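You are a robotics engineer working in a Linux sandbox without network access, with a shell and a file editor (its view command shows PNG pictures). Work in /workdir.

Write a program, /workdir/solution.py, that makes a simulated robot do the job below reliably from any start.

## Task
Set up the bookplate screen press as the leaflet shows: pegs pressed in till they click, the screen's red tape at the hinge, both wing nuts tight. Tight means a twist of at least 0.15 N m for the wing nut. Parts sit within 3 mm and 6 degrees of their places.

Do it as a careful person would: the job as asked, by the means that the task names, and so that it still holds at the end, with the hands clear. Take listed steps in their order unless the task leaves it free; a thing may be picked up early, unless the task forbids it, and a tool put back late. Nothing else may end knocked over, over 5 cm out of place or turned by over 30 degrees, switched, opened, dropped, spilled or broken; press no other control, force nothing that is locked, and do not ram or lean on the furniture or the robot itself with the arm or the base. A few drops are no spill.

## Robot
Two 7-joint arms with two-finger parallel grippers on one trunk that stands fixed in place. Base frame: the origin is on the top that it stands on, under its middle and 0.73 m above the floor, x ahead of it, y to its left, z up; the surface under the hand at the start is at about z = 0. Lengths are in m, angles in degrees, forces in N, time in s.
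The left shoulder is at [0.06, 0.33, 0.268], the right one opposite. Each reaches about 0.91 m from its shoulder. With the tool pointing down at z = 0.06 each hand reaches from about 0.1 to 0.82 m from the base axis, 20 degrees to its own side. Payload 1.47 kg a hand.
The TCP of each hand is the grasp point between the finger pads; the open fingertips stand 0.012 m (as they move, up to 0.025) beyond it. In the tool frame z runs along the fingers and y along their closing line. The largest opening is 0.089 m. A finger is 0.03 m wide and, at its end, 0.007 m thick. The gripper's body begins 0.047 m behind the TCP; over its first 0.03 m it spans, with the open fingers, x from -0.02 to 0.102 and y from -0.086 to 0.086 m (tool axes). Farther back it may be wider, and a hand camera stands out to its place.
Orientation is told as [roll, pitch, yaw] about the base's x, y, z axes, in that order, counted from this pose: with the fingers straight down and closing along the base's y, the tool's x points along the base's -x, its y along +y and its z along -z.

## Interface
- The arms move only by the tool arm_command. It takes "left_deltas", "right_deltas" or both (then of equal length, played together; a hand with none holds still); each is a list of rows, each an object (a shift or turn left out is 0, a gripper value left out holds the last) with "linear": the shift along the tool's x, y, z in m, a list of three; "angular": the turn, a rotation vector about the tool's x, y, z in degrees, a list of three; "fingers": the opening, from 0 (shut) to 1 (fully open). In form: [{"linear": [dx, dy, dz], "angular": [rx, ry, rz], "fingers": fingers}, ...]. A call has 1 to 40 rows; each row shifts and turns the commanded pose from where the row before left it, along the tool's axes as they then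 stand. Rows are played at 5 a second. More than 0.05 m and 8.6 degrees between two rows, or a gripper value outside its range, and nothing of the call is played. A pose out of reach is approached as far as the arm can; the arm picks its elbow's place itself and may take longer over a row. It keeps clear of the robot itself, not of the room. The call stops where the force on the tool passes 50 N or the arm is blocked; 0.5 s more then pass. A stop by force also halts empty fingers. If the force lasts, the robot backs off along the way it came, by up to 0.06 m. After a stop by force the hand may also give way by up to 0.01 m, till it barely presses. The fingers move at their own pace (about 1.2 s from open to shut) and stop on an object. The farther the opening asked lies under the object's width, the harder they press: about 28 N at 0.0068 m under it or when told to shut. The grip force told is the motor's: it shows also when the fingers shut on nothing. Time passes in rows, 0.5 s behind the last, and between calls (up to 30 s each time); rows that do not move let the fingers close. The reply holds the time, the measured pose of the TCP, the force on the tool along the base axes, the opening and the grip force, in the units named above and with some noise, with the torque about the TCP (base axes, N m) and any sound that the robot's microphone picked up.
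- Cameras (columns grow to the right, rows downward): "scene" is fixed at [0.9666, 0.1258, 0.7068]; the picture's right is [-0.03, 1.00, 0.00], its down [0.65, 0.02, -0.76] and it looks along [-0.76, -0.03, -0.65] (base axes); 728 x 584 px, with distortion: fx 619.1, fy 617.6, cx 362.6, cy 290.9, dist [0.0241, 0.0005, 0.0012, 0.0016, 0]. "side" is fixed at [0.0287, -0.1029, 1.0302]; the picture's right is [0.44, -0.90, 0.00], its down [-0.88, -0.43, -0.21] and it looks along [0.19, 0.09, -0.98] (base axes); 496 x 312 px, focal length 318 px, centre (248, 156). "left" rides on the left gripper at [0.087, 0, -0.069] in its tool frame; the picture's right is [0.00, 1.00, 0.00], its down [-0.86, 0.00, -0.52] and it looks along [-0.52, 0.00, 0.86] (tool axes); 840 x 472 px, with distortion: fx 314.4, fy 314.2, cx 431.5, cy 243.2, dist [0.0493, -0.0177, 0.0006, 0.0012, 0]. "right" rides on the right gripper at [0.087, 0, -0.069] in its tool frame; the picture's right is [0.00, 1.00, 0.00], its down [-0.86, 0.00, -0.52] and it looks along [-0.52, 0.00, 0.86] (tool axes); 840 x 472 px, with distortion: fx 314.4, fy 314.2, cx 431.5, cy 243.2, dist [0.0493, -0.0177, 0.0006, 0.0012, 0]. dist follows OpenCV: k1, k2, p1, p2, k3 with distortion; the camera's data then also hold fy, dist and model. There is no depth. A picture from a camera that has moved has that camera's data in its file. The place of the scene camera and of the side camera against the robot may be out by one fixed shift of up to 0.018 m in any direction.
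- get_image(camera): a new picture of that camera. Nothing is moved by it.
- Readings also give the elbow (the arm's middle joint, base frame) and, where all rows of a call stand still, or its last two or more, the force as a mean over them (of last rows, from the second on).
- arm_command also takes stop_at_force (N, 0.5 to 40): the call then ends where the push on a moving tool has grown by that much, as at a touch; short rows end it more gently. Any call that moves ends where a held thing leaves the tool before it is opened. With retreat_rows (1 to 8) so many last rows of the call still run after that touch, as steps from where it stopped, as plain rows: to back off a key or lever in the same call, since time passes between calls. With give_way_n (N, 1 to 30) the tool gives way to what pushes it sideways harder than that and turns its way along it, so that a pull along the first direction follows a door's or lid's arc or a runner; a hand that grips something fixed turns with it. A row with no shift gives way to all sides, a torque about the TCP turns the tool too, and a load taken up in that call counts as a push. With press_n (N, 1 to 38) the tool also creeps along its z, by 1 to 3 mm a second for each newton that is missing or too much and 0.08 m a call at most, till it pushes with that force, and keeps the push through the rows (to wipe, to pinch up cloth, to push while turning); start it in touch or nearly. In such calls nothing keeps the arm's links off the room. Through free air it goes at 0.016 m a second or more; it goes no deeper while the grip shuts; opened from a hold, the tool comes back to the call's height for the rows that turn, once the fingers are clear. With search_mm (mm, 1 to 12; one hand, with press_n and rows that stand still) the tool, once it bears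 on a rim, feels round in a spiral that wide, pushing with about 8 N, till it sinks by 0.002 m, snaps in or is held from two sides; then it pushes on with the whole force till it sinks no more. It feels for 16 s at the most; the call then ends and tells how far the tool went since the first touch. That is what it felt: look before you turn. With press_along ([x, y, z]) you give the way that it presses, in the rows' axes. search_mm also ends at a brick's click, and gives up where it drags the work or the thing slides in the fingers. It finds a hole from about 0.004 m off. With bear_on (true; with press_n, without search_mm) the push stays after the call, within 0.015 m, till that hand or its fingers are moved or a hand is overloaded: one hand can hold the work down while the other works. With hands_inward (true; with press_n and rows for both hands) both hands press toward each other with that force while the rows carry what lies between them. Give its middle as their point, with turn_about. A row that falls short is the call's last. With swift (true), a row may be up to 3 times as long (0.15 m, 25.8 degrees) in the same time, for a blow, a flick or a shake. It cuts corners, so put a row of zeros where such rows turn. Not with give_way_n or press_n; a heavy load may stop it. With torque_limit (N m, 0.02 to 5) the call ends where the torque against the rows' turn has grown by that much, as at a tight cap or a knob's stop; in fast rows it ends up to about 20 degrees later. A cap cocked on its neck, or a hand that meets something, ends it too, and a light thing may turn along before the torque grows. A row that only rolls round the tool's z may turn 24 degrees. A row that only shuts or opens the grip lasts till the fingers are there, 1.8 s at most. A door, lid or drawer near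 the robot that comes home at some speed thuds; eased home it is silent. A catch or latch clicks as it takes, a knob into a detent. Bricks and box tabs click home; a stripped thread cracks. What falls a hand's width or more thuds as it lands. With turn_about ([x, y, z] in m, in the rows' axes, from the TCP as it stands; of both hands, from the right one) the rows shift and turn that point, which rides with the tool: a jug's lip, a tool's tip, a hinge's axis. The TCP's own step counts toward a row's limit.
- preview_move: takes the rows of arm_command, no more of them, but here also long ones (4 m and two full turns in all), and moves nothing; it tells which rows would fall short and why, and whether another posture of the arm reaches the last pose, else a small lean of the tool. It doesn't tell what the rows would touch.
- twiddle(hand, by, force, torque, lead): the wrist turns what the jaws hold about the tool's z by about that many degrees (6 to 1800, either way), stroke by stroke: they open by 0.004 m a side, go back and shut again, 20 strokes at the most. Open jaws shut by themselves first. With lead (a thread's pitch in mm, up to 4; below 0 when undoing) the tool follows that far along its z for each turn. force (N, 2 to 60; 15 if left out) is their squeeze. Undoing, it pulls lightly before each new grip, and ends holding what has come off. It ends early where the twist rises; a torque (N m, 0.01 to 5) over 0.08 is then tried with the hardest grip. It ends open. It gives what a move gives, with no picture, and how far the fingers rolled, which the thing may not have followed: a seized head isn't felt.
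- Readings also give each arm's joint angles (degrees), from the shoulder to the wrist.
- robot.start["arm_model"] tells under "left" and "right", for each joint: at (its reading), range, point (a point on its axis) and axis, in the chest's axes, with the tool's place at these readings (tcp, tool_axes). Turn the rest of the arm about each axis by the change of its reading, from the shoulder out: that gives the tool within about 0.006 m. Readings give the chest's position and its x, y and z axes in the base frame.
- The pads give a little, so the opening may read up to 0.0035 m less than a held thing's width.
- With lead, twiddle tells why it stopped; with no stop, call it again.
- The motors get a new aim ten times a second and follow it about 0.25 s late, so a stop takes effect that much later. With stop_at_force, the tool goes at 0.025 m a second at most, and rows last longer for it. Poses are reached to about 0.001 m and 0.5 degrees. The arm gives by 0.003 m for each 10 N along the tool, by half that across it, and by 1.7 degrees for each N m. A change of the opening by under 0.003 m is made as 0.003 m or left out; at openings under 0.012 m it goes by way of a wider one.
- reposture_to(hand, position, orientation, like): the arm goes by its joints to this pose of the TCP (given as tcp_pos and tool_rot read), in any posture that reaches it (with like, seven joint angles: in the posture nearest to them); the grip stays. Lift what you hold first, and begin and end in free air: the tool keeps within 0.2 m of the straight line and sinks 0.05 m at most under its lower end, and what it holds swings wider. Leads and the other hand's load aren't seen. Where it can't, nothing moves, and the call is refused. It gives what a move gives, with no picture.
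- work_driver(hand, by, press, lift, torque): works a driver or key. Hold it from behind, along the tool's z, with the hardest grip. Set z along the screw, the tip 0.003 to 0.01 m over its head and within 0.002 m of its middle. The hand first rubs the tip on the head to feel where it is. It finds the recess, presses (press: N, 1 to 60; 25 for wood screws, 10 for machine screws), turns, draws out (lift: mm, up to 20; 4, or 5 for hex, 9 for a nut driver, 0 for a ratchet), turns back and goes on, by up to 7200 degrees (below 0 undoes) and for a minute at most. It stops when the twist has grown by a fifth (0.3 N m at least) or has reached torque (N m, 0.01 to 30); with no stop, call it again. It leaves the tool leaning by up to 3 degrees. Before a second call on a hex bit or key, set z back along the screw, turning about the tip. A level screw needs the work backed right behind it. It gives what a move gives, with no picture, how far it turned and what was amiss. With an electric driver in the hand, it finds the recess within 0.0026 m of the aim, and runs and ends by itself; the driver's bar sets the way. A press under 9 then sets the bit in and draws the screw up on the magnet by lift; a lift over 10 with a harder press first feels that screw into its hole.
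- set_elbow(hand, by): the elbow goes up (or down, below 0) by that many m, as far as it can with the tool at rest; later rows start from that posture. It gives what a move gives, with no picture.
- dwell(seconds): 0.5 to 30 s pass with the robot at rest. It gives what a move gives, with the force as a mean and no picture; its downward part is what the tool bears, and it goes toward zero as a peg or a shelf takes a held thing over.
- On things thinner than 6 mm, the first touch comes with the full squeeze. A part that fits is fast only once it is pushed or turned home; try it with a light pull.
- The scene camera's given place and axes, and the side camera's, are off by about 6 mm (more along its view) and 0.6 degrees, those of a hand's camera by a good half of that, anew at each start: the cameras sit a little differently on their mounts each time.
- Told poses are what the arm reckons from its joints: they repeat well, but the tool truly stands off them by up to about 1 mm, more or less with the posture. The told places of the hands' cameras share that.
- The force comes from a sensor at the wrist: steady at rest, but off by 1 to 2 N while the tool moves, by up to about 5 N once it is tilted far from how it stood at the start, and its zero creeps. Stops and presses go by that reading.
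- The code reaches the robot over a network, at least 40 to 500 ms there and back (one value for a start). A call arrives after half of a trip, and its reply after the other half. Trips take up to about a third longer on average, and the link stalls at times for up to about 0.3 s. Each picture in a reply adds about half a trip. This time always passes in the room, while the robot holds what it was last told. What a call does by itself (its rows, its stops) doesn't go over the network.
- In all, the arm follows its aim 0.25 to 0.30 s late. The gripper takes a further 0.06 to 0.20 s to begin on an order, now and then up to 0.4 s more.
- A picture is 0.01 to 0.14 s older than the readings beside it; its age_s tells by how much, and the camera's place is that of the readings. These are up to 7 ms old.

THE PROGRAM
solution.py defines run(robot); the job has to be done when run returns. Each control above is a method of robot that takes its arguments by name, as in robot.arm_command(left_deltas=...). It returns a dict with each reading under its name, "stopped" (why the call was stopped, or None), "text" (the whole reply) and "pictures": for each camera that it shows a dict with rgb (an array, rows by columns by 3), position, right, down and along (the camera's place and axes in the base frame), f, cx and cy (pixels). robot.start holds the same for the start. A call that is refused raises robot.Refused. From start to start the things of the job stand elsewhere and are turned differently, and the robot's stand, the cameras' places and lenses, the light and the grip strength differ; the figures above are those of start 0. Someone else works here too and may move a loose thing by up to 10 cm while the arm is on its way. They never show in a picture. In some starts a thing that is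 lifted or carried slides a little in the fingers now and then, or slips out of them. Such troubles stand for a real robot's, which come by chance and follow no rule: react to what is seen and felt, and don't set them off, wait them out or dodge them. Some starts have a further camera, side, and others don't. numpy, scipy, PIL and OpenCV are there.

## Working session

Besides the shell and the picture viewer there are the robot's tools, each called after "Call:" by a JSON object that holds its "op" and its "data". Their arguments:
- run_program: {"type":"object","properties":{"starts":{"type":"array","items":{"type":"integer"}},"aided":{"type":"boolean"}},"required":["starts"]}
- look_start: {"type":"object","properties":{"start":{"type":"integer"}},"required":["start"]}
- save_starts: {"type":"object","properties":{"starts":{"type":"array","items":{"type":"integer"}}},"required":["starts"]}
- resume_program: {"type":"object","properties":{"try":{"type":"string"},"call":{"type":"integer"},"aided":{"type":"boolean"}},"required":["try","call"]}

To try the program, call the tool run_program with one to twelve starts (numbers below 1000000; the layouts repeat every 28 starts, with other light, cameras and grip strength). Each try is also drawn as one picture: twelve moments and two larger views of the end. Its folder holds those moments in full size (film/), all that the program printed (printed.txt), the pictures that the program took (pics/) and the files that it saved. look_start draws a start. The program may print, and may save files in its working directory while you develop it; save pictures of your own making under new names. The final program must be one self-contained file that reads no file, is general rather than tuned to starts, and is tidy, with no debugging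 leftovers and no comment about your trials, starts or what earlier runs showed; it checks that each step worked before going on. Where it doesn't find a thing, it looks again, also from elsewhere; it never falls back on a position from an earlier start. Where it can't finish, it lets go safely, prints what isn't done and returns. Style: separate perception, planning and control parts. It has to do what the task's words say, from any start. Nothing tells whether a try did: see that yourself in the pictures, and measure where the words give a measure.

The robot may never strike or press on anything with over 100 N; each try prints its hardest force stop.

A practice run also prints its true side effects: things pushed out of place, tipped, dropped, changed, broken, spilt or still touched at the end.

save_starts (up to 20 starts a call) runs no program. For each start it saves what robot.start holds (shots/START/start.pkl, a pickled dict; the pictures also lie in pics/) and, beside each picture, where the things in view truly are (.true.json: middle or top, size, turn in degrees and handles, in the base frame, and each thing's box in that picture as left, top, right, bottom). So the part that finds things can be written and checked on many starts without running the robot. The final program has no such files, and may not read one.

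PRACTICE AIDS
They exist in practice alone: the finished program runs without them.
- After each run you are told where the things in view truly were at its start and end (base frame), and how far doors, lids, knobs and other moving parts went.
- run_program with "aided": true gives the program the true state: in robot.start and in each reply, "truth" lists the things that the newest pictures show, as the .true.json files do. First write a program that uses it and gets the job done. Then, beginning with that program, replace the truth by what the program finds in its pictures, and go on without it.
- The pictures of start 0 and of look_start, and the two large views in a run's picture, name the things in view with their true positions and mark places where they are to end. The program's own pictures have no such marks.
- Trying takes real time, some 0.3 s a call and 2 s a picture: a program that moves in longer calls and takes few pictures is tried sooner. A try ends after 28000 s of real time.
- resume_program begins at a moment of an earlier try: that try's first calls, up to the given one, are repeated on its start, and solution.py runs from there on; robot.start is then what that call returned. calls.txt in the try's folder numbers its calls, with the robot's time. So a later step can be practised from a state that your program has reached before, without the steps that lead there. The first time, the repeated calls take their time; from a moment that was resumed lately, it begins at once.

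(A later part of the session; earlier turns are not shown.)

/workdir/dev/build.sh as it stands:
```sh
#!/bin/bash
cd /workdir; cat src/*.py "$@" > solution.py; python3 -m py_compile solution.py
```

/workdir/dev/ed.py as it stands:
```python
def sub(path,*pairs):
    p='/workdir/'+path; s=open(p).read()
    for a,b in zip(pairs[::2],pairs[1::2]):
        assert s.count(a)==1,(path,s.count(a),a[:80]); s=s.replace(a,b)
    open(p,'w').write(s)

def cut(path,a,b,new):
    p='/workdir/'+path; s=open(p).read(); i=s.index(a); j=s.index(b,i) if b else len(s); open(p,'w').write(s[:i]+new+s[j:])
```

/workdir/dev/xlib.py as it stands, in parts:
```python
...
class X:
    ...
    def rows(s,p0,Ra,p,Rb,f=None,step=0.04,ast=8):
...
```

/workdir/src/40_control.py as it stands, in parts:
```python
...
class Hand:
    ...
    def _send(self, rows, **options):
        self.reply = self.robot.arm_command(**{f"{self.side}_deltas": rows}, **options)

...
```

```bash
cd /workdir && cat src/40_control.py
```

```text
# ======================================================================================
# Control
# ======================================================================================

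class Hand:
    """One arm with its gripper and camera. It keeps track of its aim, the commanded pose."""
    ROW_SHIFT, ROW_TURN, CALL_ROWS = 40 * MM, 8.0, 40
    HOP = 40.0
    STIFFNESS = 2 / MM
    TWIST_GIVE = 1.7
    TOUCH = 8.0

    def __init__(self, robot, side):
        self.robot, self.side, self.sign = robot, side, 1 if side == "left" else -1
        self.kinematics, self.camera = Kinematics(robot.start, side), Camera()
        self.reply, self.load, self.tare, self.twist_tare = robot.start, None, np.zeros(3), 0.0
        self.aim = self.pose
        self.park = shift(0.2, self.sign * 0.52, 0.26) @ turn("z", self.sign * 100) @ DOWN
        self.parked_blocks = self.kinematics.blocks(self.kinematics.solve(self.park)[0][0],
                                                    self.park, MAX_OPENING, Kinematics.BERTH)

    # ---- Readings

    def _reading(self, name):
        return np.array(self.reply[f"{self.side}_{name}"], float)

    @property
    def pose(self):
        rotation = Rotation.from_euler("xyz", self._reading("tool_rot"), degrees=True).as_matrix()
        return rigid(rotation, self._reading("tcp_pos")) @ DOWN

    @property
    def joints(self):
        return self._reading("joint angles")

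    @property
    def opening(self):
        return float(self._reading("grip_width"))

    @property
    def force(self):
        return self._reading("force") - self.tare

    @property
    def twist(self):
        return float(self._reading("moment")[2]) - self.twist_tare

    @property
    def clicked(self):
        return "snap" in str(self.reply.get("heard"))

    def blocks(self, berth=0.0):
        return self.kinematics.blocks(self.joints, self.pose, self.opening, berth)

    def load_blocks(self):
        return self.load.kind.shape.blocks(self.pose @ self.load.pose) if self.load else []

    def holds(self, grasp):
        """Whether the fingers have stopped on a grasp's thing; with slack, it may have turned."""
        least = grasp.width / 3 if grasp.slack else max(grasp.width / 2, grasp.width - 4 * MM)
        return least < self.opening < grasp.width + grasp.slack + 2.5 * MM

    @property
    def has_lost_load(self):
        return self.opening < min(self.load.width / 2, 10 * MM)

    @property
    def load_dangles(self):
        """Whether the screen has tipped down between the pads, which forces them apart."""
        return bool(self.load) and self.load.kind is SCREEN and (
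            self.opening > self.load.width + 1.2 * MM)

    def check_load(self):
        if self.has_lost_load:
            raise Trouble(f"the {self.load.kind.name} slipped out of the fingers")

    # ---- Free moves

    def _send(self, rows, **options):
        self.reply = self.robot.arm_command(**{f"{self.side}_deltas": rows}, **options)

    def follow(self, poses, step=ROW_SHIFT, twist=ROW_TURN, **options):
        """Moves through some poses; tells whether nothing stopped the hand."""
        marks = [self.aim]
        for goal in poses:
            start, (distance, angle) = marks[-1], gap(marks[-1], goal)
            count = max(1, int(np.ceil(max(distance / step, angle / twist) - 1e-6)))
            marks += [blend(start, goal, (k + 1) / count) for k in range(count)]
        rows = [dict(zip(("linear", "angular"), (part.tolist() for part in difference(a, b))))
                for a, b in zip(marks, marks[1:])]
        for first in range(0, len(rows), self.CALL_ROWS):
            self._send(rows[first:first + self.CALL_ROWS], **options)
            if self.reply["stopped"] or any("out of reach" in key for key in self.reply):
                self.aim = self.pose
                return False
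        self.aim = poses[-1]
        return True

    def move(self, *poses, **options):
        """Moves through some poses, and makes sure of it."""
        if not self.follow(poses, **options):
            self._check_arrival(poses[-1])

    def _check_arrival(self, goal):
        if self.reply["stopped"]:
            if self.load:
                self.check_load()
            raise Trouble(f"the {self.side} hand was {self.reply['stopped']}")
        if not close(self.pose, goal, 4 * MM, 3):
            self.aim = self.pose
            raise Trouble(f"the {self.side} hand did not reach its goal")

    def sweep(self, way, goal):
        """Goes along a way of postures to a goal pose, in short hops."""
        hops = np.vstack([np.linspace(a, b, int(Router.swing(a, b) / self.HOP) + 2)[1:]
                          for a, b in zip(way, way[1:])])
        poses = [*self.kinematics.forward(hops)[0][:-1], goal]
        for start, joints, pose in zip([way[0], *hops], hops, poses):
            if self.load_dangles:
                raise Trouble("the screen has tipped in the fingers")
            self._hop(start, joints, pose)
        self.settle(1.5 * MM)

    def _hop(self, start, joints, pose):
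        """Goes from one posture to another by the joints; in close quarters, by rows instead."""
        angles = Rotation.from_matrix((pose @ DOWN)[:3, :3]).as_euler("xyz", degrees=True)
        try:
            self.reply = self.robot.reposture_to(hand=self.side, position=pose[:3, 3].tolist(),
                                                 orientation=angles.tolist(), like=joints.tolist())
        except self.robot.Refused:
            self.move(*self.kinematics.forward(np.linspace(start, joints, 9)[1:-1])[0], pose)
        else:
            self.aim = self.pose if self.reply["stopped"] else pose
            self._check_arrival(pose)

    def settle(self, tolerance=0.8 * MM):
        """Corrects what the tool is off its aim in free air."""
        goal = self.aim
        for _ in range(3):
            distance, angle = gap(self.pose, goal)
            if distance < tolerance and angle < 0.5:
                break
            self.aim = blend(goal, self.pose, 1.0 if distance > 1.5 * MM else 0.6)
            self.move(goal)
            self.aim = goal

    def grip(self, opening):
        if abs(opening - self.opening) > 1.5 * MM:
            self._send([{"fingers": float(np.clip(opening / MAX_OPENING, 0, 1))}])

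    def rest(self):
        """Comes to rest in free air and takes what the wrist then bears as no force."""
        self.reply = self.robot.dwell(seconds=0.5)
        self.tare, self.twist_tare = self._reading("force"), self._reading("moment")[2]

    def look(self, others):
        self.rest()
        picture = self.robot.get_image(camera=self.side)["pictures"][self.side]
        return View(picture, self.pose, self.opening, self.camera,
                    [*others, *self.kinematics.column()])

    # ---- Moves that expect a touch

    def advance(self, goal):
        """Goes straight to a pose unless it touches something; returns how far it fell short."""
        if self.follow([goal], step=5 * MM, stop_at_force=self.TOUCH):
            return 0.0
        return gap(self.pose, goal)[0]

    def take(self, tool, grasp, name):
        """Goes the last way to a tool pose and shuts the fingers on the thing there."""
        opening = self.opening
        self.move(backed(tool, min(STAND_OFF, gap(self.pose, tool)[0])))
        short = self.advance(backed(tool, 8 * MM))
        if not short:
            self.settle(1.0 * MM)
            short = self.advance(tool)
        if short > 2.5 * MM:
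            raise Trouble(f"the fingers were held up on their way to the {name}")
        self.grip(0)
        if not self.holds(grasp):
            self.grip(opening)
            raise Trouble(f"the fingers did not close on the {name}")

    def let_go(self, opening):
        """Takes the push off what the fingers hold, opens them and rises clear."""
        self.load = None
        self.relax()
        self.grip(opening)
        self.move(raised(self.aim, 10 * MM), step=5 * MM)
        self.move(raised(self.aim, STAND_OFF - 10 * MM))

    def lower(self, goal, limit):
        """Steps down onto a pose till a force or a click stops it; returns its height over it.

        In free air the tool is kept over the goal; in touch it gives way to side forces, and goes
        against the outward creep of an arm that pushes down.
        """
        inward = (self.kinematics.base - goal[:3, 3])[:2]
        inward /= np.linalg.norm(inward)
        for _ in range(70):
            force, miss = self.force, (goal - self.pose)[:3, 3]
            if force[2] > limit or miss[2] > 5 * MM:
                break
            if np.linalg.norm(force) < 1.2:
                drop, side = 2 * MM, 0.5 * miss[:2] * (np.linalg.norm(miss[:2]) > 0.4 * MM)
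            else:
                drop, side = 1.2 * MM, 0.7 * force[:2] / self.STIFFNESS
                side += 0.5 * drop * inward * (force[2] > 2)
            self.move(shift(*side, -drop) @ self.aim)
            if self.clicked:
                break
        return self.pose[2, 3] - goal[2, 3]

    def relax(self, push=1.0):
        """Gives way till only a light push downward is left."""
        for _ in range(4):
            excess = self.force - (0, 0, push)
            if np.linalg.norm(excess * (0.5, 0.5, 1)) < 1.8:
                break
            drift = self.pose[:3, 3] - self.aim[:3, 3]
            share = 1 - push / max(push, self.force[2])
            step = share * drift if self.force[2] > 5 else excess * (0.2 * MM, 0.2 * MM, 0.4 * MM)
            self.move(shift(*step) @ self.aim)

    def slide(self, direction, limit):
        """Slides a held part by small steps till it meets a force; tells whether it did."""
        self.relax()
        for _ in range(14):
            self.move(shift(*0.6 * MM * direction) @ self.aim)
            if -self.force @ direction > limit:
                return True
        return False

    def roll(self, angle, lead, torque):
        """Turns a nut along its thread; tells whether it met the torque on the way."""
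        self.follow([self.aim @ shift(z=lead * part / 360) @ turn("z", part)
                     for part in (angle / 2, angle)], twist=18, torque_limit=torque)
        if self.reply["stopped"] and "torque" not in self.reply["stopped"]:
            raise Trouble(f"the {self.side} hand was stopped ({self.reply['stopped']})")
        return bool(self.reply["stopped"])

    def regrip(self, angle, opening):
        """Opens the fingers, rolls by an angle and shuts them again."""
        self.relax()
        self.grip(opening)
        self.move(self.aim @ turn("z", angle / 2), self.aim @ turn("z", angle), twist=23)
        self.grip(0)

    def wrench(self, angle, torque):
        """Turns a nut on by small steps, up to an angle; tells whether it took the torque."""
        for _ in range(int(angle / 4)):
            if self.twist < torque:
                self.move(self.aim @ turn("z", 4))
        twist = self.twist
        self.move(self.aim @ turn("z", -self.TWIST_GIVE * twist))
        return twist >= torque


class Rig:
    """Both arms among the things on the bench; while one works, the other is parked."""

    def __init__(self, robot):
        self.hands = {side: Hand(robot, side) for side in ("left", "right")}
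        self.bench = Bench(min(-0.42, self.hands["right"].pose[1, 3] - 0.14))
        self.shunned = []

    def other(self, hand):
        return self.hands["right" if hand.side == "left" else "left"]

    def surroundings(self, but=None):
        return self.bench.blocks(but) + self.bench.walls + [TABLE]

    def planner(self, hand, but=None, also=()):
        blocks = [*self.surroundings(but), *self.other(hand).parked_blocks, *also]
        return Planner(hand.side, hand.kinematics, blocks, self.shunned)

    def planners(self, but=None, also=()):
        return [self.planner(hand, but, also) for hand in self.hands.values()]

    @contextmanager
    def risking(self, tool):
        """Shuns a tool pose from now on if what is done with it fails."""
        self.shunned.append(tool)
        yield
        self.shunned.pop()

    def handiest(self, plans):
        """The cheapest of some plans if the way there is counted, too."""
        return min(filter(None, plans), default=None,
                   key=lambda plan: plan.cost + gap(self.hands[plan.side].pose, plan.tool)[0])

    def move(self, hand, goal, joints=None):
        """Brings a hand to a pose by a clear way, with the other hand staying where it is."""
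        other = self.other(hand)
        blocks = self.surroundings() + other.blocks(Kinematics.BERTH) + other.load_blocks()
        points = np.vstack([*hand_skin(round(hand.opening, 3), coarse=True),
                            *([load_skin(hand.load)] if hand.load else [])])
        posture = hand.kinematics.solve(goal, joints)[0][0]
        way = Router(hand.kinematics, blocks, points, hand.joints, posture).route()
        if way is None:
            raise Trouble(f"there is no clear way for the {hand.side} hand")
        hand.sweep(way, goal)

    def park(self, hand):
        if gap(hand.pose, hand.park)[0] > 10 * MM:
            self.move(hand, hand.park)

    def travel(self, hand, goal, joints=None):
        self.park(self.other(hand))
        self.move(hand, goal, joints)

    def look(self, hand):
        return hand.look(self.other(hand).blocks())

    def approach(self, plan):
        """Brings the opened fingers before a planned grasp; returns the picture from there."""
        hand = self.hands[plan.side]
        with self.risking(plan.tool):
            self.travel(hand, backed(plan.tool, STAND_OFF), plan.joints)
        hand.grip(plan.opening)
        return self.look(hand)

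    def measure_load(self, hand, height_known=False):
        """Measures how a hand holds its load; returns the picture.

        If the load seems to have slid, it is seen once more against another background.
        """
        views = [self.look(hand)]
        hand.check_load()
        pose = fit_load(views, hand.load, height_known)
        if not close(pose, hand.load.pose, 2.5 * MM, 4):
            aim = hand.aim
            hand.advance(raised(aim, 20 * MM))
            views.append(self.look(hand))
            hand.move(aim)
            pose = fit_load(views, hand.load, height_known)
        hand.load.pose = pose
        return views[0]

    def view_of(self, target, distance, yaw, lean, hands=None):
        """A picture of a point from about the given direction, or None if no hand can take it."""
        hands = hands or [hand for hand in self.hands.values() if not hand.load]
        plan = self.handiest([self.planner(hand).sight(target, distance, yaw, lean)
                              for hand in hands])
        if plan is None:
            return None
        hand = self.hands[plan.side]
        with self.risking(plan.tool):
            self.travel(hand, plan.tool, plan.joints)
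        return self.look(hand)
```

```bash
cd /workdir && export OMP_NUM_THREADS=1 && grep -h " arm_c . 1 {} " runs/0[45]*/trace.txt | grep -o "{'stopped.*" | cut -c1-110 | sort | uniq -c | sort -rn | head; grep -h "out of reach" runs/0[345]*/trace.txt | cut -c1-60 | head -5
python3 - <<'E'
import sys; sys.path.insert(0,'dev')
from ed import *
sub('src/40_control.py',
'''    def _send(self, rows, **options):
        self.reply = self.robot.arm_command(**{f"{self.side}_deltas": rows}, **options)
''','''    def _send(self, rows, **options):
        """Plays some rows; tells whether they ran to their end."""
        self.reply = self.robot.arm_command(**{f"{self.side}_deltas": rows}, **options)
        if self.reply["stopped"] or any("out of reach" in key for key in self.reply):
            self.aim = self.pose
            return False
        return True
''',
'''            self._send(rows[first:first + self.CALL_ROWS], **options)
            if self.reply["stopped"] or any("out of reach" in key for key in self.reply):
                self.aim = self.pose
                return False
''','''            if not self._send(rows[first:first + self.CALL_ROWS], **options):
                return False
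''')
E
dev/build.sh; python3 dev/lint.py -l; cp solution.py old/solution_056.py; rm -rf old/src_ctx14; cp -r src old/src_ctx14; md5sum solution.py; diff old/solution_054.py solution.py
```

```text
     14 {'stopped': 'e held thing left the tool; the commanded pose is now the measured one'}
1208 1588.8 arm_c l 2 {} p[175.6 -82.2 193.9] r[-45.0, -24.9
1209 1589.6 arm_c l 9 {'stop_at_force': 8.0} p[175.5 -82.4 1
403 578.3 arm_c r 4 {} p[158.9 285.2  53.8] r[-0.3, -30.4, 1
298 446.2 arm_c l 1 {} p[ 96.4 -61.6  75.2] r[-0.1, -30.1, 1
529 795.4 arm_c l 8 {'stop_at_force': 8.0} p[-18.4 424.9  43
undefined self in top
undefined points in top
undefined enters in top
undefined leaves in top
no attribute part.tolist 2167
e2c71e447a5f0934f22f9deca8272edb  solution.py
395a396
> HALF_TURN = turn("z", 180)
435a437
> PLATEN.falls = [landings(PLATEN.shape, at(), 15)]
445a448,449
> SCREEN.falls = [landings(SCREEN.shape, at(), 15)]
> TAPE = box((60, 64, 68), range(-18, 19, 4), [20])
1141a1146,1155
> def turned_round(kind, pose, views, others):
>     """Whether a thing is the screen and shows its red tape at the end opposite to a pose's."""
>     def votes(pose):
>         tape = transform(pose, TAPE)
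>         return sum((view.sample(view.paints["red"], tape[None])[0] - 0.3)
>                    @ view.shows(tape, others + view.robot) for view in views)
> 
>     return kind is SCREEN and votes(pose @ HALF_TURN) > votes(pose)
> 
> 
1275c1289,1290
<                 or not -3 * MM < off[2, 3] < highest):
---
>                 or not -3 * MM < off[2, 3] < highest
>                 or turned_round(kind, fit.pose, [view], others)):
1309a1325,1326
>         if turned_round(kind, fit.pose, views, others):
>             thing.pose = fit.pose @ HALF_TURN
2135a2153
>         """Plays some rows; tells whether they ran to their end."""
2136a2155,2158
>         if self.reply["stopped"] or any("out of reach" in key for key in self.reply):
>             self.aim = self.pose
>             return False
>         return True
2148,2150c2170
<             self._send(rows[first:first + self.CALL_ROWS], **options)
<             if self.reply["stopped"] or any("out of reach" in key for key in self.reply):
<                 self.aim = self.pose
---
>             if not self._send(rows[first:first + self.CALL_ROWS], **options):
```

Call:
{"op": "run_program", "data": {"starts": [340,341,342,343,344,345,346,347,348,349,351,367]}}

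```text
start 340: the program ran to its end; ended at 1614 s after 1139 calls; force stops 0; side effects: none; picture: runs/056_start340/film.png
truly, at the start (base frame, m): teal platen middle [0.175, 0.209, 0.006], turned 88.0 degrees; bookplate screen middle [0.402, 0.042, 0.01], turned 173.0 degrees; red clamp jaw middle [0.282, 0.245, 0.005], turned -153.0 degrees; white spacer middle [0.399, -0.506, 0.005], turned 164.0 degrees; red clamp jaw middle [0.128, -0.188, 0.005], turned 101.0 degrees; white spacer middle [0.192, -0.403, 0.005], turned -11.0 degrees; small squeegee middle [0.19, -0.493, 0.008], turned 142.0 degrees; yellow register peg middle [0.308, -0.342, 0.016], turned -88.0 degrees; yellow register peg middle [0.31, -0.386, 0.016], turned -88.0 degrees; yellow register peg middle [0.431, -0.463, 0.007], turned 163.0 degrees; black rest peg middle [0.263, -0.366, 0.016], turned -88.0 degrees; black rest peg middle [0.264, -0.41, 0.016], turned -88.0 degrees; wing nut middle [0.466, -0.416, 0.007], turned -146.0 degrees; wing nut middle [0.631, -0.382, 0.007], turned -13.0 degrees; leaflet middle [0.621, -0.122, 0.133], turned -89.0 degrees; hinge bar middle [0.427, -0.17, 0.034], turned to -0.0 degrees (shut 0.0, open 70.0)
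truly, at the end (base frame, m): teal platen middle [0.335, -0.171, 0.026], turned 90.0 degrees; bookplate screen middle [0.335, -0.17, 0.044], turned -90.0 degrees; red clamp jaw middle [0.42, -0.114, 0.048], turned -93.0 degrees; white spacer middle [0.425, -0.115, 0.067], turned 165.0 degrees; red clamp jaw middle [0.419, -0.224, 0.048], turned -93.0 degrees; white spacer middle [0.424, -0.225, 0.067], turned -81.0 degrees; small squeegee middle [0.325, -0.28, 0.046], turned -90.0 degrees; yellow register peg middle [0.371, -0.195, 0.022], turned 32.0 degrees; yellow register peg middle [0.335, -0.116, 0.022], turned -59.0 degrees; yellow register peg middle [0.371, -0.145, 0.022], turned -88.0 degrees; black rest peg middle [0.27, -0.102, 0.022], turned 137.0 degrees; black rest peg middle [0.269, -0.238, 0.022], turned -39.0 degrees; wing nut middle [0.425, -0.115, 0.081], turned -158.0 degrees; wing nut middle [0.425, -0.225, 0.081], turned -85.0 degrees; peg rack middle [0.302, -0.41, 0.011], turned -88.0 degrees; screen press board middle [0.356, -0.18, 0.02], turned -90.0 degrees
truly, parts that move: hinge bar turns from 0 (shut) to 70 (open) degrees: -0 at the start, -0 to 0.2 on the way, 0.2 at the end
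The press is set up.

start 341: the program ran to its end; ended at 1416 s after 944 calls; force stops 0; side effects: none; picture: runs/056_start341/film.png
truly, at the start (base frame, m): teal platen middle [0.196, 0.444, 0.006], turned 127.0 degrees; bookplate screen middle [0.4, 0.254, 0.01], turned -99.0 degrees; red clamp jaw middle [0.224, 0.228, 0.02], turned -134.0 degrees; white spacer middle [0.504, 0.055, 0.005], turned 8.0 degrees; red clamp jaw middle [0.191, -0.021, 0.005], turned -39.0 degrees; white spacer middle [0.501, 0.017, 0.005], turned 141.0 degrees; small squeegee middle [0.124, -0.201, 0.026], turned -52.0 degrees; yellow register peg middle [0.35, -0.179, 0.016], turned -92.0 degrees; yellow register peg middle [0.349, -0.223, 0.016], turned -92.0 degrees; yellow register peg middle [0.347, -0.267, 0.016], turned -92.0 degrees; black rest peg middle [0.225, -0.182, 0.008], turned 23.0 degrees; black rest peg middle [0.302, -0.243, 0.016], turned -92.0 degrees; wing nut middle [0.446, -0.153, 0.007], turned -114.0 degrees; wing nut middle [0.495, -0.248, 0.007], turned -90.0 degrees; hinge bar middle [0.427, 0.03, 0.034], turned to -0.0 degrees (shut 0.0, open 70.0); leaflet middle [0.629, 0.03, 0.133], turned -90.0 degrees
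truly, at the end (base frame, m): teal platen middle [0.335, 0.03, 0.026], turned -90.0 degrees; bookplate screen middle [0.336, 0.03, 0.045], turned -90.0 degrees; red clamp jaw middle [0.42, 0.085, 0.048], turned -93.0 degrees; white spacer middle [0.425, -0.026, 0.067], turned 168.0 degrees; red clamp jaw middle [0.419, -0.026, 0.048], turned -91.0 degrees; white spacer middle [0.425, 0.084, 0.067], turned 3.0 degrees; small squeegee middle [0.324, -0.08, 0.046], turned 90.0 degrees; black rest peg middle [0.27, -0.038, 0.022], turned -131.0 degrees; black rest peg middle [0.27, 0.098, 0.022], turned 25.0 degrees; wing nut middle [0.425, 0.084, 0.081], turned -130.0 degrees; wing nut middle [0.425, -0.026, 0.081], turned 32.0 degrees; jaw rest middle [0.225, 0.22, 0.013], turned -95.0 degrees; peg rack middle [0.34, -0.246, 0.011], turned -92.0 degrees
truly, parts that move: hinge bar turns from 0 (shut) to 70 (open) degrees: -0 at the start, -0 to 0.4 on the way, 0.2 at the end
The press is set up.

start 342: the program ran to its end; ended at 1269 s after 1009 calls; force stops 0; side effects: none; picture: runs/056_start342/film.png
truly, at the start (base frame, m): teal platen middle [0.088, 0.19, 0.006], turned -83.0 degrees; bookplate screen middle [0.418, 0.102, 0.01], turned -99.0 degrees; red clamp jaw middle [0.161, -0.001, 0.005], turned 147.0 degrees; white spacer middle [0.259, -0.578, 0.005], turned -134.0 degrees; red clamp jaw middle [0.276, 0.119, 0.008], turned -66.0 degrees; white spacer middle [0.15, -0.133, 0.005], turned -167.0 degrees; small squeegee middle [0.422, -0.477, 0.026], turned 141.0 degrees; yellow register peg middle [0.28, -0.338, 0.016], turned -85.0 degrees; yellow register peg middle [0.399, -0.378, 0.007], turned -52.0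 degrees; yellow register peg middle [0.287, -0.425, 0.016], turned -85.0 degrees; black rest peg middle [0.236, -0.363, 0.016], turned -85.0 degrees; black rest peg middle [0.239, -0.407, 0.016], turned -85.0 degrees; wing nut middle [0.449, -0.367, 0.007], turned -1.0 degrees; wing nut middle [0.53, -0.432, 0.007], turned -1.0 degrees; leaflet middle [0.629, -0.17, 0.133], turned -90.0 degrees; hinge bar middle [0.427, -0.17, 0.034], turned to -0.0 degrees (shut 0.0, open 70.0)
truly, at the end (base frame, m): teal platen middle [0.335, -0.17, 0.026], turned -90.0 degrees; bookplate screen middle [0.335, -0.169, 0.044], turned -90.0 degrees; red clamp jaw middle [0.42, -0.224, 0.048], turned -93.0 degrees; white spacer middle [0.425, -0.225, 0.067], turned -56.0 degrees; red clamp jaw middle [0.419, -0.113, 0.048], turned -94.0 degrees; white spacer middle [0.424, -0.114, 0.067], turned -135.0 degrees; small squeegee middle [0.325, -0.28, 0.046], turned -90.0 degrees; yellow register peg middle [0.371, -0.145, 0.022], turned -92.0 degrees; black rest peg middle [0.27, -0.238, 0.022], turned -103.0 degrees; wing nut middle [0.425, -0.225, 0.081], turned -20.0 degrees; wing nut middle [0.425, -0.115, 0.081], turned -157.0 degrees; peg rack middle [0.277, -0.406, 0.011], turned -85.0 degrees; screen press board middle [0.356, -0.18, 0.02], turned -90.0 degrees
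truly, parts that move: hinge bar turns from 0 (shut) to 70 (open) degrees: -0 at the start, -0 to 0.2 on the way, 0.2 at the end
spacer 2: the fingers did not close on the spacer
The press is set up.

start 343: the program ran to its end; ended at 1393 s after 1015 calls; force stops 0; side effects: none; picture: runs/056_start343/film.png
truly, at the start (base frame, m): teal platen middle [0.121, 0.514, 0.006], turned -60.0 degrees; bookplate screen middle [0.405, 0.432, 0.01], turned 96.0 degrees; red clamp jaw middle [0.385, 0.272, 0.005], turned 75.0 degrees; white spacer middle [0.473, -0.024, 0.005], turned -95.0 degrees; red clamp jaw middle [0.147, 0.268, 0.005], turned 17.0 degrees; white spacer middle [0.6, -0.122, 0.005], turned 106.0 degrees; small squeegee middle [0.467, -0.181, 0.026], turned -110.0 degrees; yellow register peg middle [0.326, -0.051, 0.016], turned -91.0 degrees; yellow register peg middle [0.325, -0.095, 0.016], turned -91.0 degrees; yellow register peg middle [0.325, -0.139, 0.016], turned -91.0 degrees; black rest peg middle [0.145, -0.079, 0.008], turned 175.0 degrees; black rest peg middle [0.196, -0.012, 0.008], turned 166.0 degrees; wing nut middle [0.449, -0.064, 0.01], turned -88.0 degrees; wing nut middle [0.521, -0.12, 0.007], turned 60.0 degrees; hinge bar middle [0.427, 0.13, 0.034], turned to -0.0 degrees (shut 0.0, open 70.0); peg rack middle [0.317, -0.119, 0.011], turned -91.0 degrees
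truly, at the end (base frame, m): bookplate screen middle [0.335, 0.13, 0.044], turned -90.0 degrees; red clamp jaw middle [0.42, 0.185, 0.048], turned -92.0 degrees; white spacer middle [0.424, 0.185, 0.067], turned 178.0 degrees; red clamp jaw middle [0.419, 0.076, 0.048], turned -93.0 degrees; white spacer middle [0.423, 0.075, 0.067], turned -66.0 degrees; small squeegee middle [0.325, 0.02, 0.046], turned 90.0 degrees; yellow register peg middle [0.334, 0.184, 0.022], turned -105.0 degrees; yellow register peg middle [0.371, 0.155, 0.022], turned 88.0 degrees; black rest peg middle [0.27, 0.198, 0.022], turned 134.0 degrees; black rest peg middle [0.269, 0.062, 0.022], turned 98.0 degrees; wing nut middle [0.425, 0.185, 0.081], turned 22.0 degrees; wing nut middle [0.424, 0.075, 0.081], turned -115.0 degrees; jaw rest middle [0.257, 0.35, 0.013], turned -90.0 degrees
truly, parts that move: hinge bar turns from 0 (shut) to 70 (open) degrees: -0 at the start, -0 to 0.2 on the way, 0.2 at the end
The press is set up.

start 344: the program ran to its end; ended at 1828 s after 1085 calls; force stops 0; side effects: none; picture: runs/056_start344/film.png
truly, at the start (base frame, m): teal platen middle [0.279, 0.604, 0.006], turned -22.0 degrees; bookplate screen middle [0.375, 0.398, 0.01], turned -84.0 degrees; red clamp jaw middle [0.101, 0.57, 0.005], turned -38.0 degrees; white spacer middle [0.401, -0.197, 0.005], turned -93.0 degrees; red clamp jaw middle [0.249, 0.325, 0.005], turned 110.0 degrees; white spacer middle [0.458, 0.204, 0.005], turned -78.0 degrees; small squeegee middle [0.081, -0.015, 0.026], turned 11.0 degrees; yellow register peg middle [0.306, -0.006, 0.016], turned -105.0 degrees; yellow register peg middle [0.295, -0.048, 0.016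], turned -105.0 degrees; yellow register peg middle [0.19, -0.216, 0.007], turned -164.0 degrees; black rest peg middle [0.256, -0.015, 0.016], turned -105.0 degrees; black rest peg middle [0.15, -0.118, 0.008], turned -81.0 degrees; wing nut middle [0.442, 0.014, 0.007], turned -165.0 degrees; wing nut middle [0.405, -0.068, 0.007], turned -80.0 degrees; leaflet middle [0.583, 0.154, 0.133], turned -89.0 degrees; hinge bar middle [0.377, 0.18, 0.034], turned to -0.0 degrees (shut 0.0, open 70.0)
truly, at the end (base frame, m): teal platen middle [0.285, 0.179, 0.026], turned -90.0 degrees; bookplate screen middle [0.285, 0.18, 0.045], turned -90.0 degrees; red clamp jaw middle [0.37, 0.125, 0.048], turned -93.0 degrees; white spacer middle [0.375, 0.235, 0.067], turned -26.0 degrees; red clamp jaw middle [0.369, 0.235, 0.048], turned -92.0 degrees; white spacer middle [0.375, 0.124, 0.067], turned -34.0 degrees; small squeegee middle [0.273, 0.07, 0.046], turned 90.0 degrees; wing nut middle [0.375, 0.124, 0.081], turned -38.0 degrees; wing nut middle [0.375, 0.234, 0.081], turned -139.0 degrees; jaw rest middle [0.207, 0.4, 0.013], turned -90.0 degrees; screen press board middle [0.306, 0.17, 0.02], turned -90.0 degrees; hinge bar middle [0.376, 0.179, 0.034], turned to 0.3 degrees (shut 0.0, open 70.0)
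truly, parts that move: hinge bar turns from 0 (shut) to 70 (open) degrees: -0 at the start, -0 to 0.3 on the way, 0.3 at the end
The press is set up.

start 345: the program ran to its end; ended at 1430 s after 1047 calls; force stops 0; side effects: none; picture: runs/056_start345/film.png
truly, at the start (base frame, m): teal platen middle [0.209, 0.547, 0.006], turned -170.0 degrees; bookplate screen middle [0.385, 0.385, 0.01], turned -95.0 degrees; red clamp jaw middle [0.09, 0.211, 0.005], turned 35.0 degrees; white spacer middle [0.374, -0.274, 0.005], turned -43.0 degrees; red clamp jaw middle [0.182, 0.116, 0.005], turned -111.0 degrees; white spacer middle [0.545, -0.191, 0.005], turned -61.0 degrees; small squeegee middle [0.176, -0.15, 0.026], turned 0.0 degrees; yellow register peg middle [0.305, -0.059, 0.016], turned -90.0 degrees; yellow register peg middle [0.408, -0.114, 0.007], turned 143.0 degrees; yellow register peg middle [0.466, -0.159, 0.007], turned 4.0 degrees; black rest peg middle [0.259, -0.081, 0.016], turned -90.0 degrees; black rest peg middle [0.259, -0.125, 0.016], turned -90.0 degrees; wing nut middle [0.439, -0.047, 0.007], turned -42.0 degrees; wing nut middle [0.591, -0.106, 0.007], turned -63.0 degrees; hinge bar middle [0.427, 0.13, 0.034], turned to -0.0 degrees (shut 0.0, open 70.0); leaflet middle [0.609, 0.153, 0.133], turned -91.0 degrees
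truly, at the end (base frame, m): teal platen middle [0.334, 0.129, 0.026], turned 90.0 degrees; bookplate screen middle [0.336, 0.13, 0.044], turned -90.0 degrees; red clamp jaw middle [0.42, 0.076, 0.048], turned -94.0 degrees; white spacer middle [0.424, 0.185, 0.067], turned 109.0 degrees; red clamp jaw middle [0.42, 0.185, 0.048], turned -93.0 degrees; white spacer middle [0.424, 0.074, 0.067], turned -111.0 degrees; small squeegee middle [0.325, 0.02, 0.046], turned -91.0 degrees; wing nut middle [0.425, 0.184, 0.081], turned -141.0 degrees; wing nut middle [0.425, 0.074, 0.081], turned -89.0 degrees; jaw rest middle [0.257, 0.35, 0.013], turned -90.0 degrees
truly, parts that move: hinge bar turns from 0 (shut) to 70 (open) degrees: -0 at the start, -0 to 0.2 on the way, 0.2 at the end
The press is set up.

start 346: the program ran to its end; ended at 1429 s after 1132 calls; force stops 0; side effects: none; picture: runs/056_start346/film.png
truly, at the start (base frame, m): teal platen middle [0.196, 0.561, 0.006], turned -146.0 degrees; bookplate screen middle [0.367, 0.444, 0.01], turned -89.0 degrees; red clamp jaw middle [0.13, 0.422, 0.005], turned -25.0 degrees; white spacer middle [0.255, -0.192, 0.005], turned 132.0 degrees; red clamp jaw middle [0.15, 0.25, 0.005], turned 165.0 degrees; white spacer middle [0.361, -0.123, 0.005], turned -159.0 degrees; small squeegee middle [0.305, -0.252, 0.026], turned -8.0 degrees; yellow register peg middle [0.281, -0.01, 0.007], turned 76.0 degrees; yellow register peg middle [0.299, -0.066, 0.007], turned 9.0 degrees; yellow register peg middle [0.289, -0.107, 0.007], turned 62.0 degrees; black rest peg middle [0.114, -0.042, 0.016], turned -86.0 degrees; black rest peg middle [0.117, -0.086, 0.016], turned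 -86.0 degrees; wing nut middle [0.403, -0.02, 0.007], turned 67.0 degrees; wing nut middle [0.466, -0.09, 0.007], turned -98.0 degrees; hinge bar middle [0.377, 0.18, 0.034], turned to -0.0 degrees (shut 0.0, open 70.0); leaflet middle [0.571, 0.201, 0.133], turned -92.0 degrees
truly, at the end (base frame, m): teal platen middle [0.285, 0.179, 0.026], turned 90.0 degrees; bookplate screen middle [0.285, 0.18, 0.045], turned -90.0 degrees; red clamp jaw middle [0.369, 0.125, 0.049], turned -93.0 degrees; white spacer middle [0.375, 0.234, 0.067], turned 119.0 degrees; red clamp jaw middle [0.371, 0.235, 0.049], turned -94.0 degrees; white spacer middle [0.374, 0.125, 0.067], turned 124.0 degrees; small squeegee middle [0.273, 0.07, 0.046], turned -90.0 degrees; wing nut middle [0.375, 0.124, 0.081], turned -159.0 degrees; wing nut middle [0.375, 0.234, 0.081], turned -34.0 degrees; jaw rest middle [0.207, 0.4, 0.013], turned -90.0 degrees; screen press board middle [0.306, 0.169, 0.02], turned -90.0 degrees; hinge bar middle [0.376, 0.179, 0.034], turned to 0.4 degrees (shut 0.0, open 70.0)
truly, parts that move: hinge bar turns from 0 (shut) to 70 (open) degrees: -0 at the start, -0 to 0.5 on the way, 0.4 at the end
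The press is set up.

start 347: the program ran to its end; ended at 1573 s after 1050 calls; force stops 0; side effects: none; picture: runs/056_start347/film.png
truly, at the start (base frame, m): teal platen middle [0.191, 0.398, 0.006], turned -72.0 degrees; bookplate screen middle [0.406, 0.353, 0.01], turned 67.0 degrees; red clamp jaw middle [0.094, 0.206, 0.005], turned -45.0 degrees; white spacer middle [0.485, -0.363, 0.005], turned 100.0 degrees; red clamp jaw middle [0.126, 0.128, 0.005], turned 56.0 degrees; white spacer middle [0.194, -0.094, 0.005], turned 42.0 degrees; small squeegee middle [0.501, -0.088, 0.026], turned 8.0 degrees; yellow register peg middle [0.369, -0.175, 0.016], turned -109.0 degrees; yellow register peg middle [0.354, -0.216, 0.016], turned -109.0 degrees; yellow register peg middle [0.34, -0.258, 0.016], turned -109.0 degrees; black rest peg middle [0.1, -0.156, 0.008], turned 60.0 degrees; black rest peg middle [0.303, -0.222, 0.016], turned -109.0 degrees; wing nut middle [0.477, -0.178, 0.01], turned -91.0 degrees; wing nut middle [0.459, -0.267, 0.007], turned 116.0 degrees; hinge bar middle [0.427, 0.03, 0.034], turned to -0.0 degrees (shut 0.0, open 70.0); screen press board middle [0.356, 0.02, 0.02], turned -90.0 degrees
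truly, at the end (base frame, m): teal platen middle [0.334, 0.03, 0.026], turned 90.0 degrees; bookplate screen middle [0.335, 0.03, 0.044], turned -90.0 degrees; red clamp jaw middle [0.419, -0.025, 0.048], turned -93.0 degrees; white spacer middle [0.425, -0.025, 0.067], turned -21.0 degrees; red clamp jaw middle [0.42, 0.086, 0.048], turned -93.0 degrees; white spacer middle [0.424, 0.085, 0.067], turned 26.0 degrees; small squeegee middle [0.323, -0.08, 0.046], turned -90.0 degrees; wing nut middle [0.424, -0.025, 0.081], turned 20.0 degrees; wing nut middle [0.425, 0.085, 0.081], turned 96.0 degrees; jaw rest middle [0.257, 0.25, 0.013], turned -90.0 degrees; peg rack middle [0.339, -0.236, 0.011], turned -109.0 degrees
truly, parts that move: hinge bar turns from 0 (shut) to 70 (open) degrees: -0 at the start, -0 to 0.3 on the way, 0.2 at the end
black peg 2: the left hand did not reach its goal
clearing the left hand: the left hand did not reach its goal
clearing the left hand: the left hand did not reach its goal
clearing the left hand: the left hand did not reach its goal
The press is set up.

start 348: the program ran to its end; ended at 1444 s after 1083 calls; force stops 0; side effects: none; picture: runs/056_start348/film.png
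truly, at the start (base frame, m): teal platen middle [0.34, 0.504, 0.006], turned -114.0 degrees; bookplate screen middle [0.406, 0.259, 0.01], turned -92.0 degrees; red clamp jaw middle [0.16, 0.016, 0.005], turned -71.0 degrees; white spacer middle [0.207, -0.328, 0.005], turned -108.0 degrees; red clamp jaw middle [0.198, 0.148, 0.005], turned -163.0 degrees; white spacer middle [0.47, -0.124, 0.005], turned 8.0 degrees; small squeegee middle [0.523, -0.251, 0.026], turned 84.0 degrees; yellow register peg middle [0.335, -0.139, 0.016], turned -94.0 degrees; yellow register peg middle [0.331, -0.183, 0.016], turned -94.0 degrees; yellow register peg middle [0.328, -0.227, 0.016], turned -94.0 degrees; black rest peg middle [0.166, -0.169, 0.008], turned 87.0 degrees; black rest peg middle [0.12, -0.096, 0.008], turned -99.0 degrees; wing nut middle [0.518, -0.111, 0.01], turned -66.0 degrees; wing nut middle [0.498, -0.198, 0.007], turned 142.0 degrees; hinge bar middle [0.427, 0.03, 0.034], turned to -0.0 degrees (shut 0.0, open 70.0); leaflet middle [0.619, 0.142, 0.133], turned -86.0 degrees
truly, at the end (base frame, m): teal platen middle [0.334, 0.03, 0.026], turned 90.0 degrees; bookplate screen middle [0.335, 0.031, 0.045], turned -90.0 degrees; red clamp jaw middle [0.419, -0.024, 0.048], turned -94.0 degrees; white spacer middle [0.424, -0.024, 0.067], turned -129.0 degrees; red clamp jaw middle [0.419, 0.085, 0.048], turned -91.0 degrees; white spacer middle [0.424, 0.086, 0.067], turned 48.0 degrees; small squeegee middle [0.324, -0.079, 0.046], turned 90.0 degrees; black rest peg middle [0.27, -0.038, 0.022], turned -149.0 degrees; black rest peg middle [0.269, 0.098, 0.023], turned 101.0 degrees; wing nut middle [0.425, 0.085, 0.081], turned -103.0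 degrees; wing nut middle [0.425, -0.025, 0.081], turned -106.0 degrees; jaw rest middle [0.257, 0.25, 0.013], turned -90.0 degrees; peg rack middle [0.322, -0.206, 0.011], turned -94.0 degrees
truly, parts that move: hinge bar turns from 0 (shut) to 70 (open) degrees: -0 at the start, -0 to 0.4 on the way, 0.3 at the end
black peg 1: the fingers did not close on the black peg
The press is set up.

start 349: the program ran to its end; ended at 1610 s after 1255 calls; force stops 0; side effects: none; picture: runs/056_start349/film.png
truly, at the start (base frame, m): teal platen middle [0.09, 0.466, 0.006], turned 151.0 degrees; bookplate screen middle [0.347, 0.432, 0.01], turned -79.0 degrees; red clamp jaw middle [0.232, 0.57, 0.005], turned -11.0 degrees; white spacer middle [0.528, -0.147, 0.005], turned 118.0 degrees; red clamp jaw middle [0.295, 0.614, 0.005], turned -156.0 degrees; white spacer middle [0.411, -0.124, 0.005], turned -1.0 degrees; small squeegee middle [0.493, -0.136, 0.01], turned -54.0 degrees; yellow register peg middle [0.273, -0.019, 0.016], turned -98.0 degrees; yellow register peg middle [0.266, -0.062, 0.016], turned -98.0 degrees; yellow register peg middle [0.26, -0.106, 0.016], turned -98.0 degrees; black rest peg middle [0.114, 0.03, 0.008], turned 8.0 degrees; black rest peg middle [0.072, -0.043, 0.008], turned 83.0 degrees; wing nut middle [0.41, 0.003, 0.007], turned 46.0 degrees; wing nut middle [0.421, -0.066, 0.007], turned -161.0 degrees; hinge bar middle [0.377, 0.18, 0.034], turned to -0.0 degrees (shut 0.0, open 70.0); leaflet middle [0.569, 0.16, 0.133], turned -89.0 degrees
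truly, at the end (base frame, m): bookplate screen middle [0.285, 0.18, 0.044], turned -90.0 degrees; red clamp jaw middle [0.369, 0.126, 0.048], turned -94.0 degrees; white spacer middle [0.374, 0.125, 0.067], turned -86.0 degrees; red clamp jaw middle [0.37, 0.234, 0.048], turned -91.0 degrees; white spacer middle [0.375, 0.235, 0.067], turned 141.0 degrees; small squeegee middle [0.275, 0.07, 0.046], turned -90.0 degrees; black rest peg middle [0.22, 0.248, 0.022], turned -92.0 degrees; wing nut middle [0.375, 0.235, 0.081], turned 30.0 degrees; wing nut middle [0.375, 0.125, 0.081], turned -162.0 degrees; jaw rest middle [0.207, 0.4, 0.013], turned -90.0 degrees; screen press board middle [0.306, 0.17, 0.02], turned -90.0 degrees; hinge bar middle [0.376, 0.18, 0.034], turned to 0.2 degrees (shut 0.0, open 70.0)
truly, parts that move: hinge bar turns from 0 (shut) to 70 (open) degrees: -0 at the start, -0 to 0.2 on the way, 0.2 at the end
spacer 1: the left hand did not reach its goal
The press is set up.

start 351: the program ran to its end; ended at 1477 s after 1047 calls; force stops 0; side effects: none; picture: runs/056_start351/film.png
truly, at the start (base frame, m): teal platen middle [0.131, 0.221, 0.006], turned -6.0 degrees; bookplate screen middle [0.434, 0.25, 0.01], turned -10.0 degrees; red clamp jaw middle [0.227, 0.344, 0.005], turned 172.0 degrees; white spacer middle [0.408, -0.264, 0.005], turned -19.0 degrees; red clamp jaw middle [0.155, -0.065, 0.005], turned 163.0 degrees; white spacer middle [0.518, -0.321, 0.005], turned -52.0 degrees; small squeegee middle [0.488, -0.43, 0.026], turned -101.0 degrees; yellow register peg middle [0.314, -0.249, 0.016], turned -84.0 degrees; yellow register peg middle [0.319, -0.293, 0.016], turned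 -84.0 degrees; yellow register peg middle [0.324, -0.337, 0.016], turned -84.0 degrees; black rest peg middle [0.133, -0.14, 0.008], turned 100.0 degrees; black rest peg middle [0.177, -0.198, 0.008], turned -64.0 degrees; wing nut middle [0.483, -0.268, 0.007], turned -19.0 degrees; wing nut middle [0.48, -0.371, 0.007], turned 54.0 degrees; hinge bar middle [0.427, -0.07, 0.034], turned to -0.0 degrees (shut 0.0, open 70.0); screen press board middle [0.356, -0.08, 0.02], turned -90.0 degrees
truly, at the end (base frame, m): teal platen middle [0.335, -0.07, 0.026], turned -90.0 degrees; bookplate screen middle [0.335, -0.069, 0.044], turned -90.0 degrees; red clamp jaw middle [0.419, -0.014, 0.048], turned -93.0 degrees; white spacer middle [0.424, -0.125, 0.067], turned 141.0 degrees; red clamp jaw middle [0.419, -0.123, 0.048], turned -94.0 degrees; white spacer middle [0.424, -0.015, 0.067], turned 178.0 degrees; small squeegee middle [0.324, -0.179, 0.046], turned -90.0 degrees; wing nut middle [0.425, -0.015, 0.081], turned -34.0 degrees; wing nut middle [0.425, -0.125, 0.081], turned -117.0 degrees; peg rack middle [0.314, -0.318, 0.011], turned -84.0 degrees; jaw rest middle [0.257, 0.15, 0.013], turned -90.0 degrees
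truly, parts that move: hinge bar turns from 0 (shut) to 70 (open) degrees: -0 at the start, -0 to 0.2 on the way, 0.2 at the end
The press is set up.

start 367: the program ran to its end; ended at 1682 s after 1089 calls; force stops 0; side effects: none; picture: runs/056_start367/film.png
truly, at the start (base frame, m): teal platen middle [0.223, 0.561, 0.006], turned -179.0 degrees; bookplate screen middle [0.376, 0.47, 0.01], turned -81.0 degrees; red clamp jaw middle [0.1, 0.154, 0.005], turned 88.0 degrees; white spacer middle [0.429, -0.045, 0.005], turned -2.0 degrees; red clamp jaw middle [0.202, 0.34, 0.02], turned 67.0 degrees; white spacer middle [0.336, -0.186, 0.005], turned -144.0 degrees; small squeegee middle [0.165, -0.145, 0.026], turned -16.0 degrees; yellow register peg middle [0.279, 0.0, 0.016], turned -93.0 degrees; yellow register peg middle [0.277, -0.043, 0.016], turned -93.0 degrees; yellow register peg middle [0.274, -0.087, 0.016], turned -93.0 degrees; black rest peg middle [0.06, 0.068, 0.008], turned 33.0 degrees; black rest peg middle [0.177, -0.037, 0.008], turned -75.0 degrees; wing nut middle [0.385, 0.008, 0.007], turned -13.0 degrees; wing nut middle [0.417, -0.115, 0.007], turned 112.0 degrees; leaflet middle [0.571, 0.143, 0.133], turned -91.0 degrees; hinge bar middle [0.377, 0.18, 0.034], turned to -0.0 degrees (shut 0.0, open 70.0)
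truly, at the end (base frame, m): teal platen middle [0.285, 0.18, 0.026], turned 90.0 degrees; bookplate screen middle [0.285, 0.18, 0.045], turned -90.0 degrees; red clamp jaw middle [0.37, 0.236, 0.048], turned -93.0 degrees; white spacer middle [0.375, 0.235, 0.067], turned -100.0 degrees; red clamp jaw middle [0.369, 0.125, 0.049], turned -91.0 degrees; white spacer middle [0.374, 0.125, 0.067], turned -75.0 degrees; small squeegee middle [0.275, 0.07, 0.046], turned -90.0 degrees; wing nut middle [0.375, 0.125, 0.082], turned 41.0 degrees; wing nut middle [0.374, 0.235, 0.081], turned 38.0 degrees; jaw rest middle [0.226, 0.384, 0.013], turned -98.0 degrees; screen press board middle [0.305, 0.17, 0.02], turned -90.0 degrees; hinge bar middle [0.376, 0.18, 0.034], turned to 0.4 degrees (shut 0.0, open 70.0)
truly, parts that move: hinge bar turns from 0 (shut) to 70 (open) degrees: -0 at the start, -0 to 0.5 on the way, 0.4 at the end
The press is set up.
```

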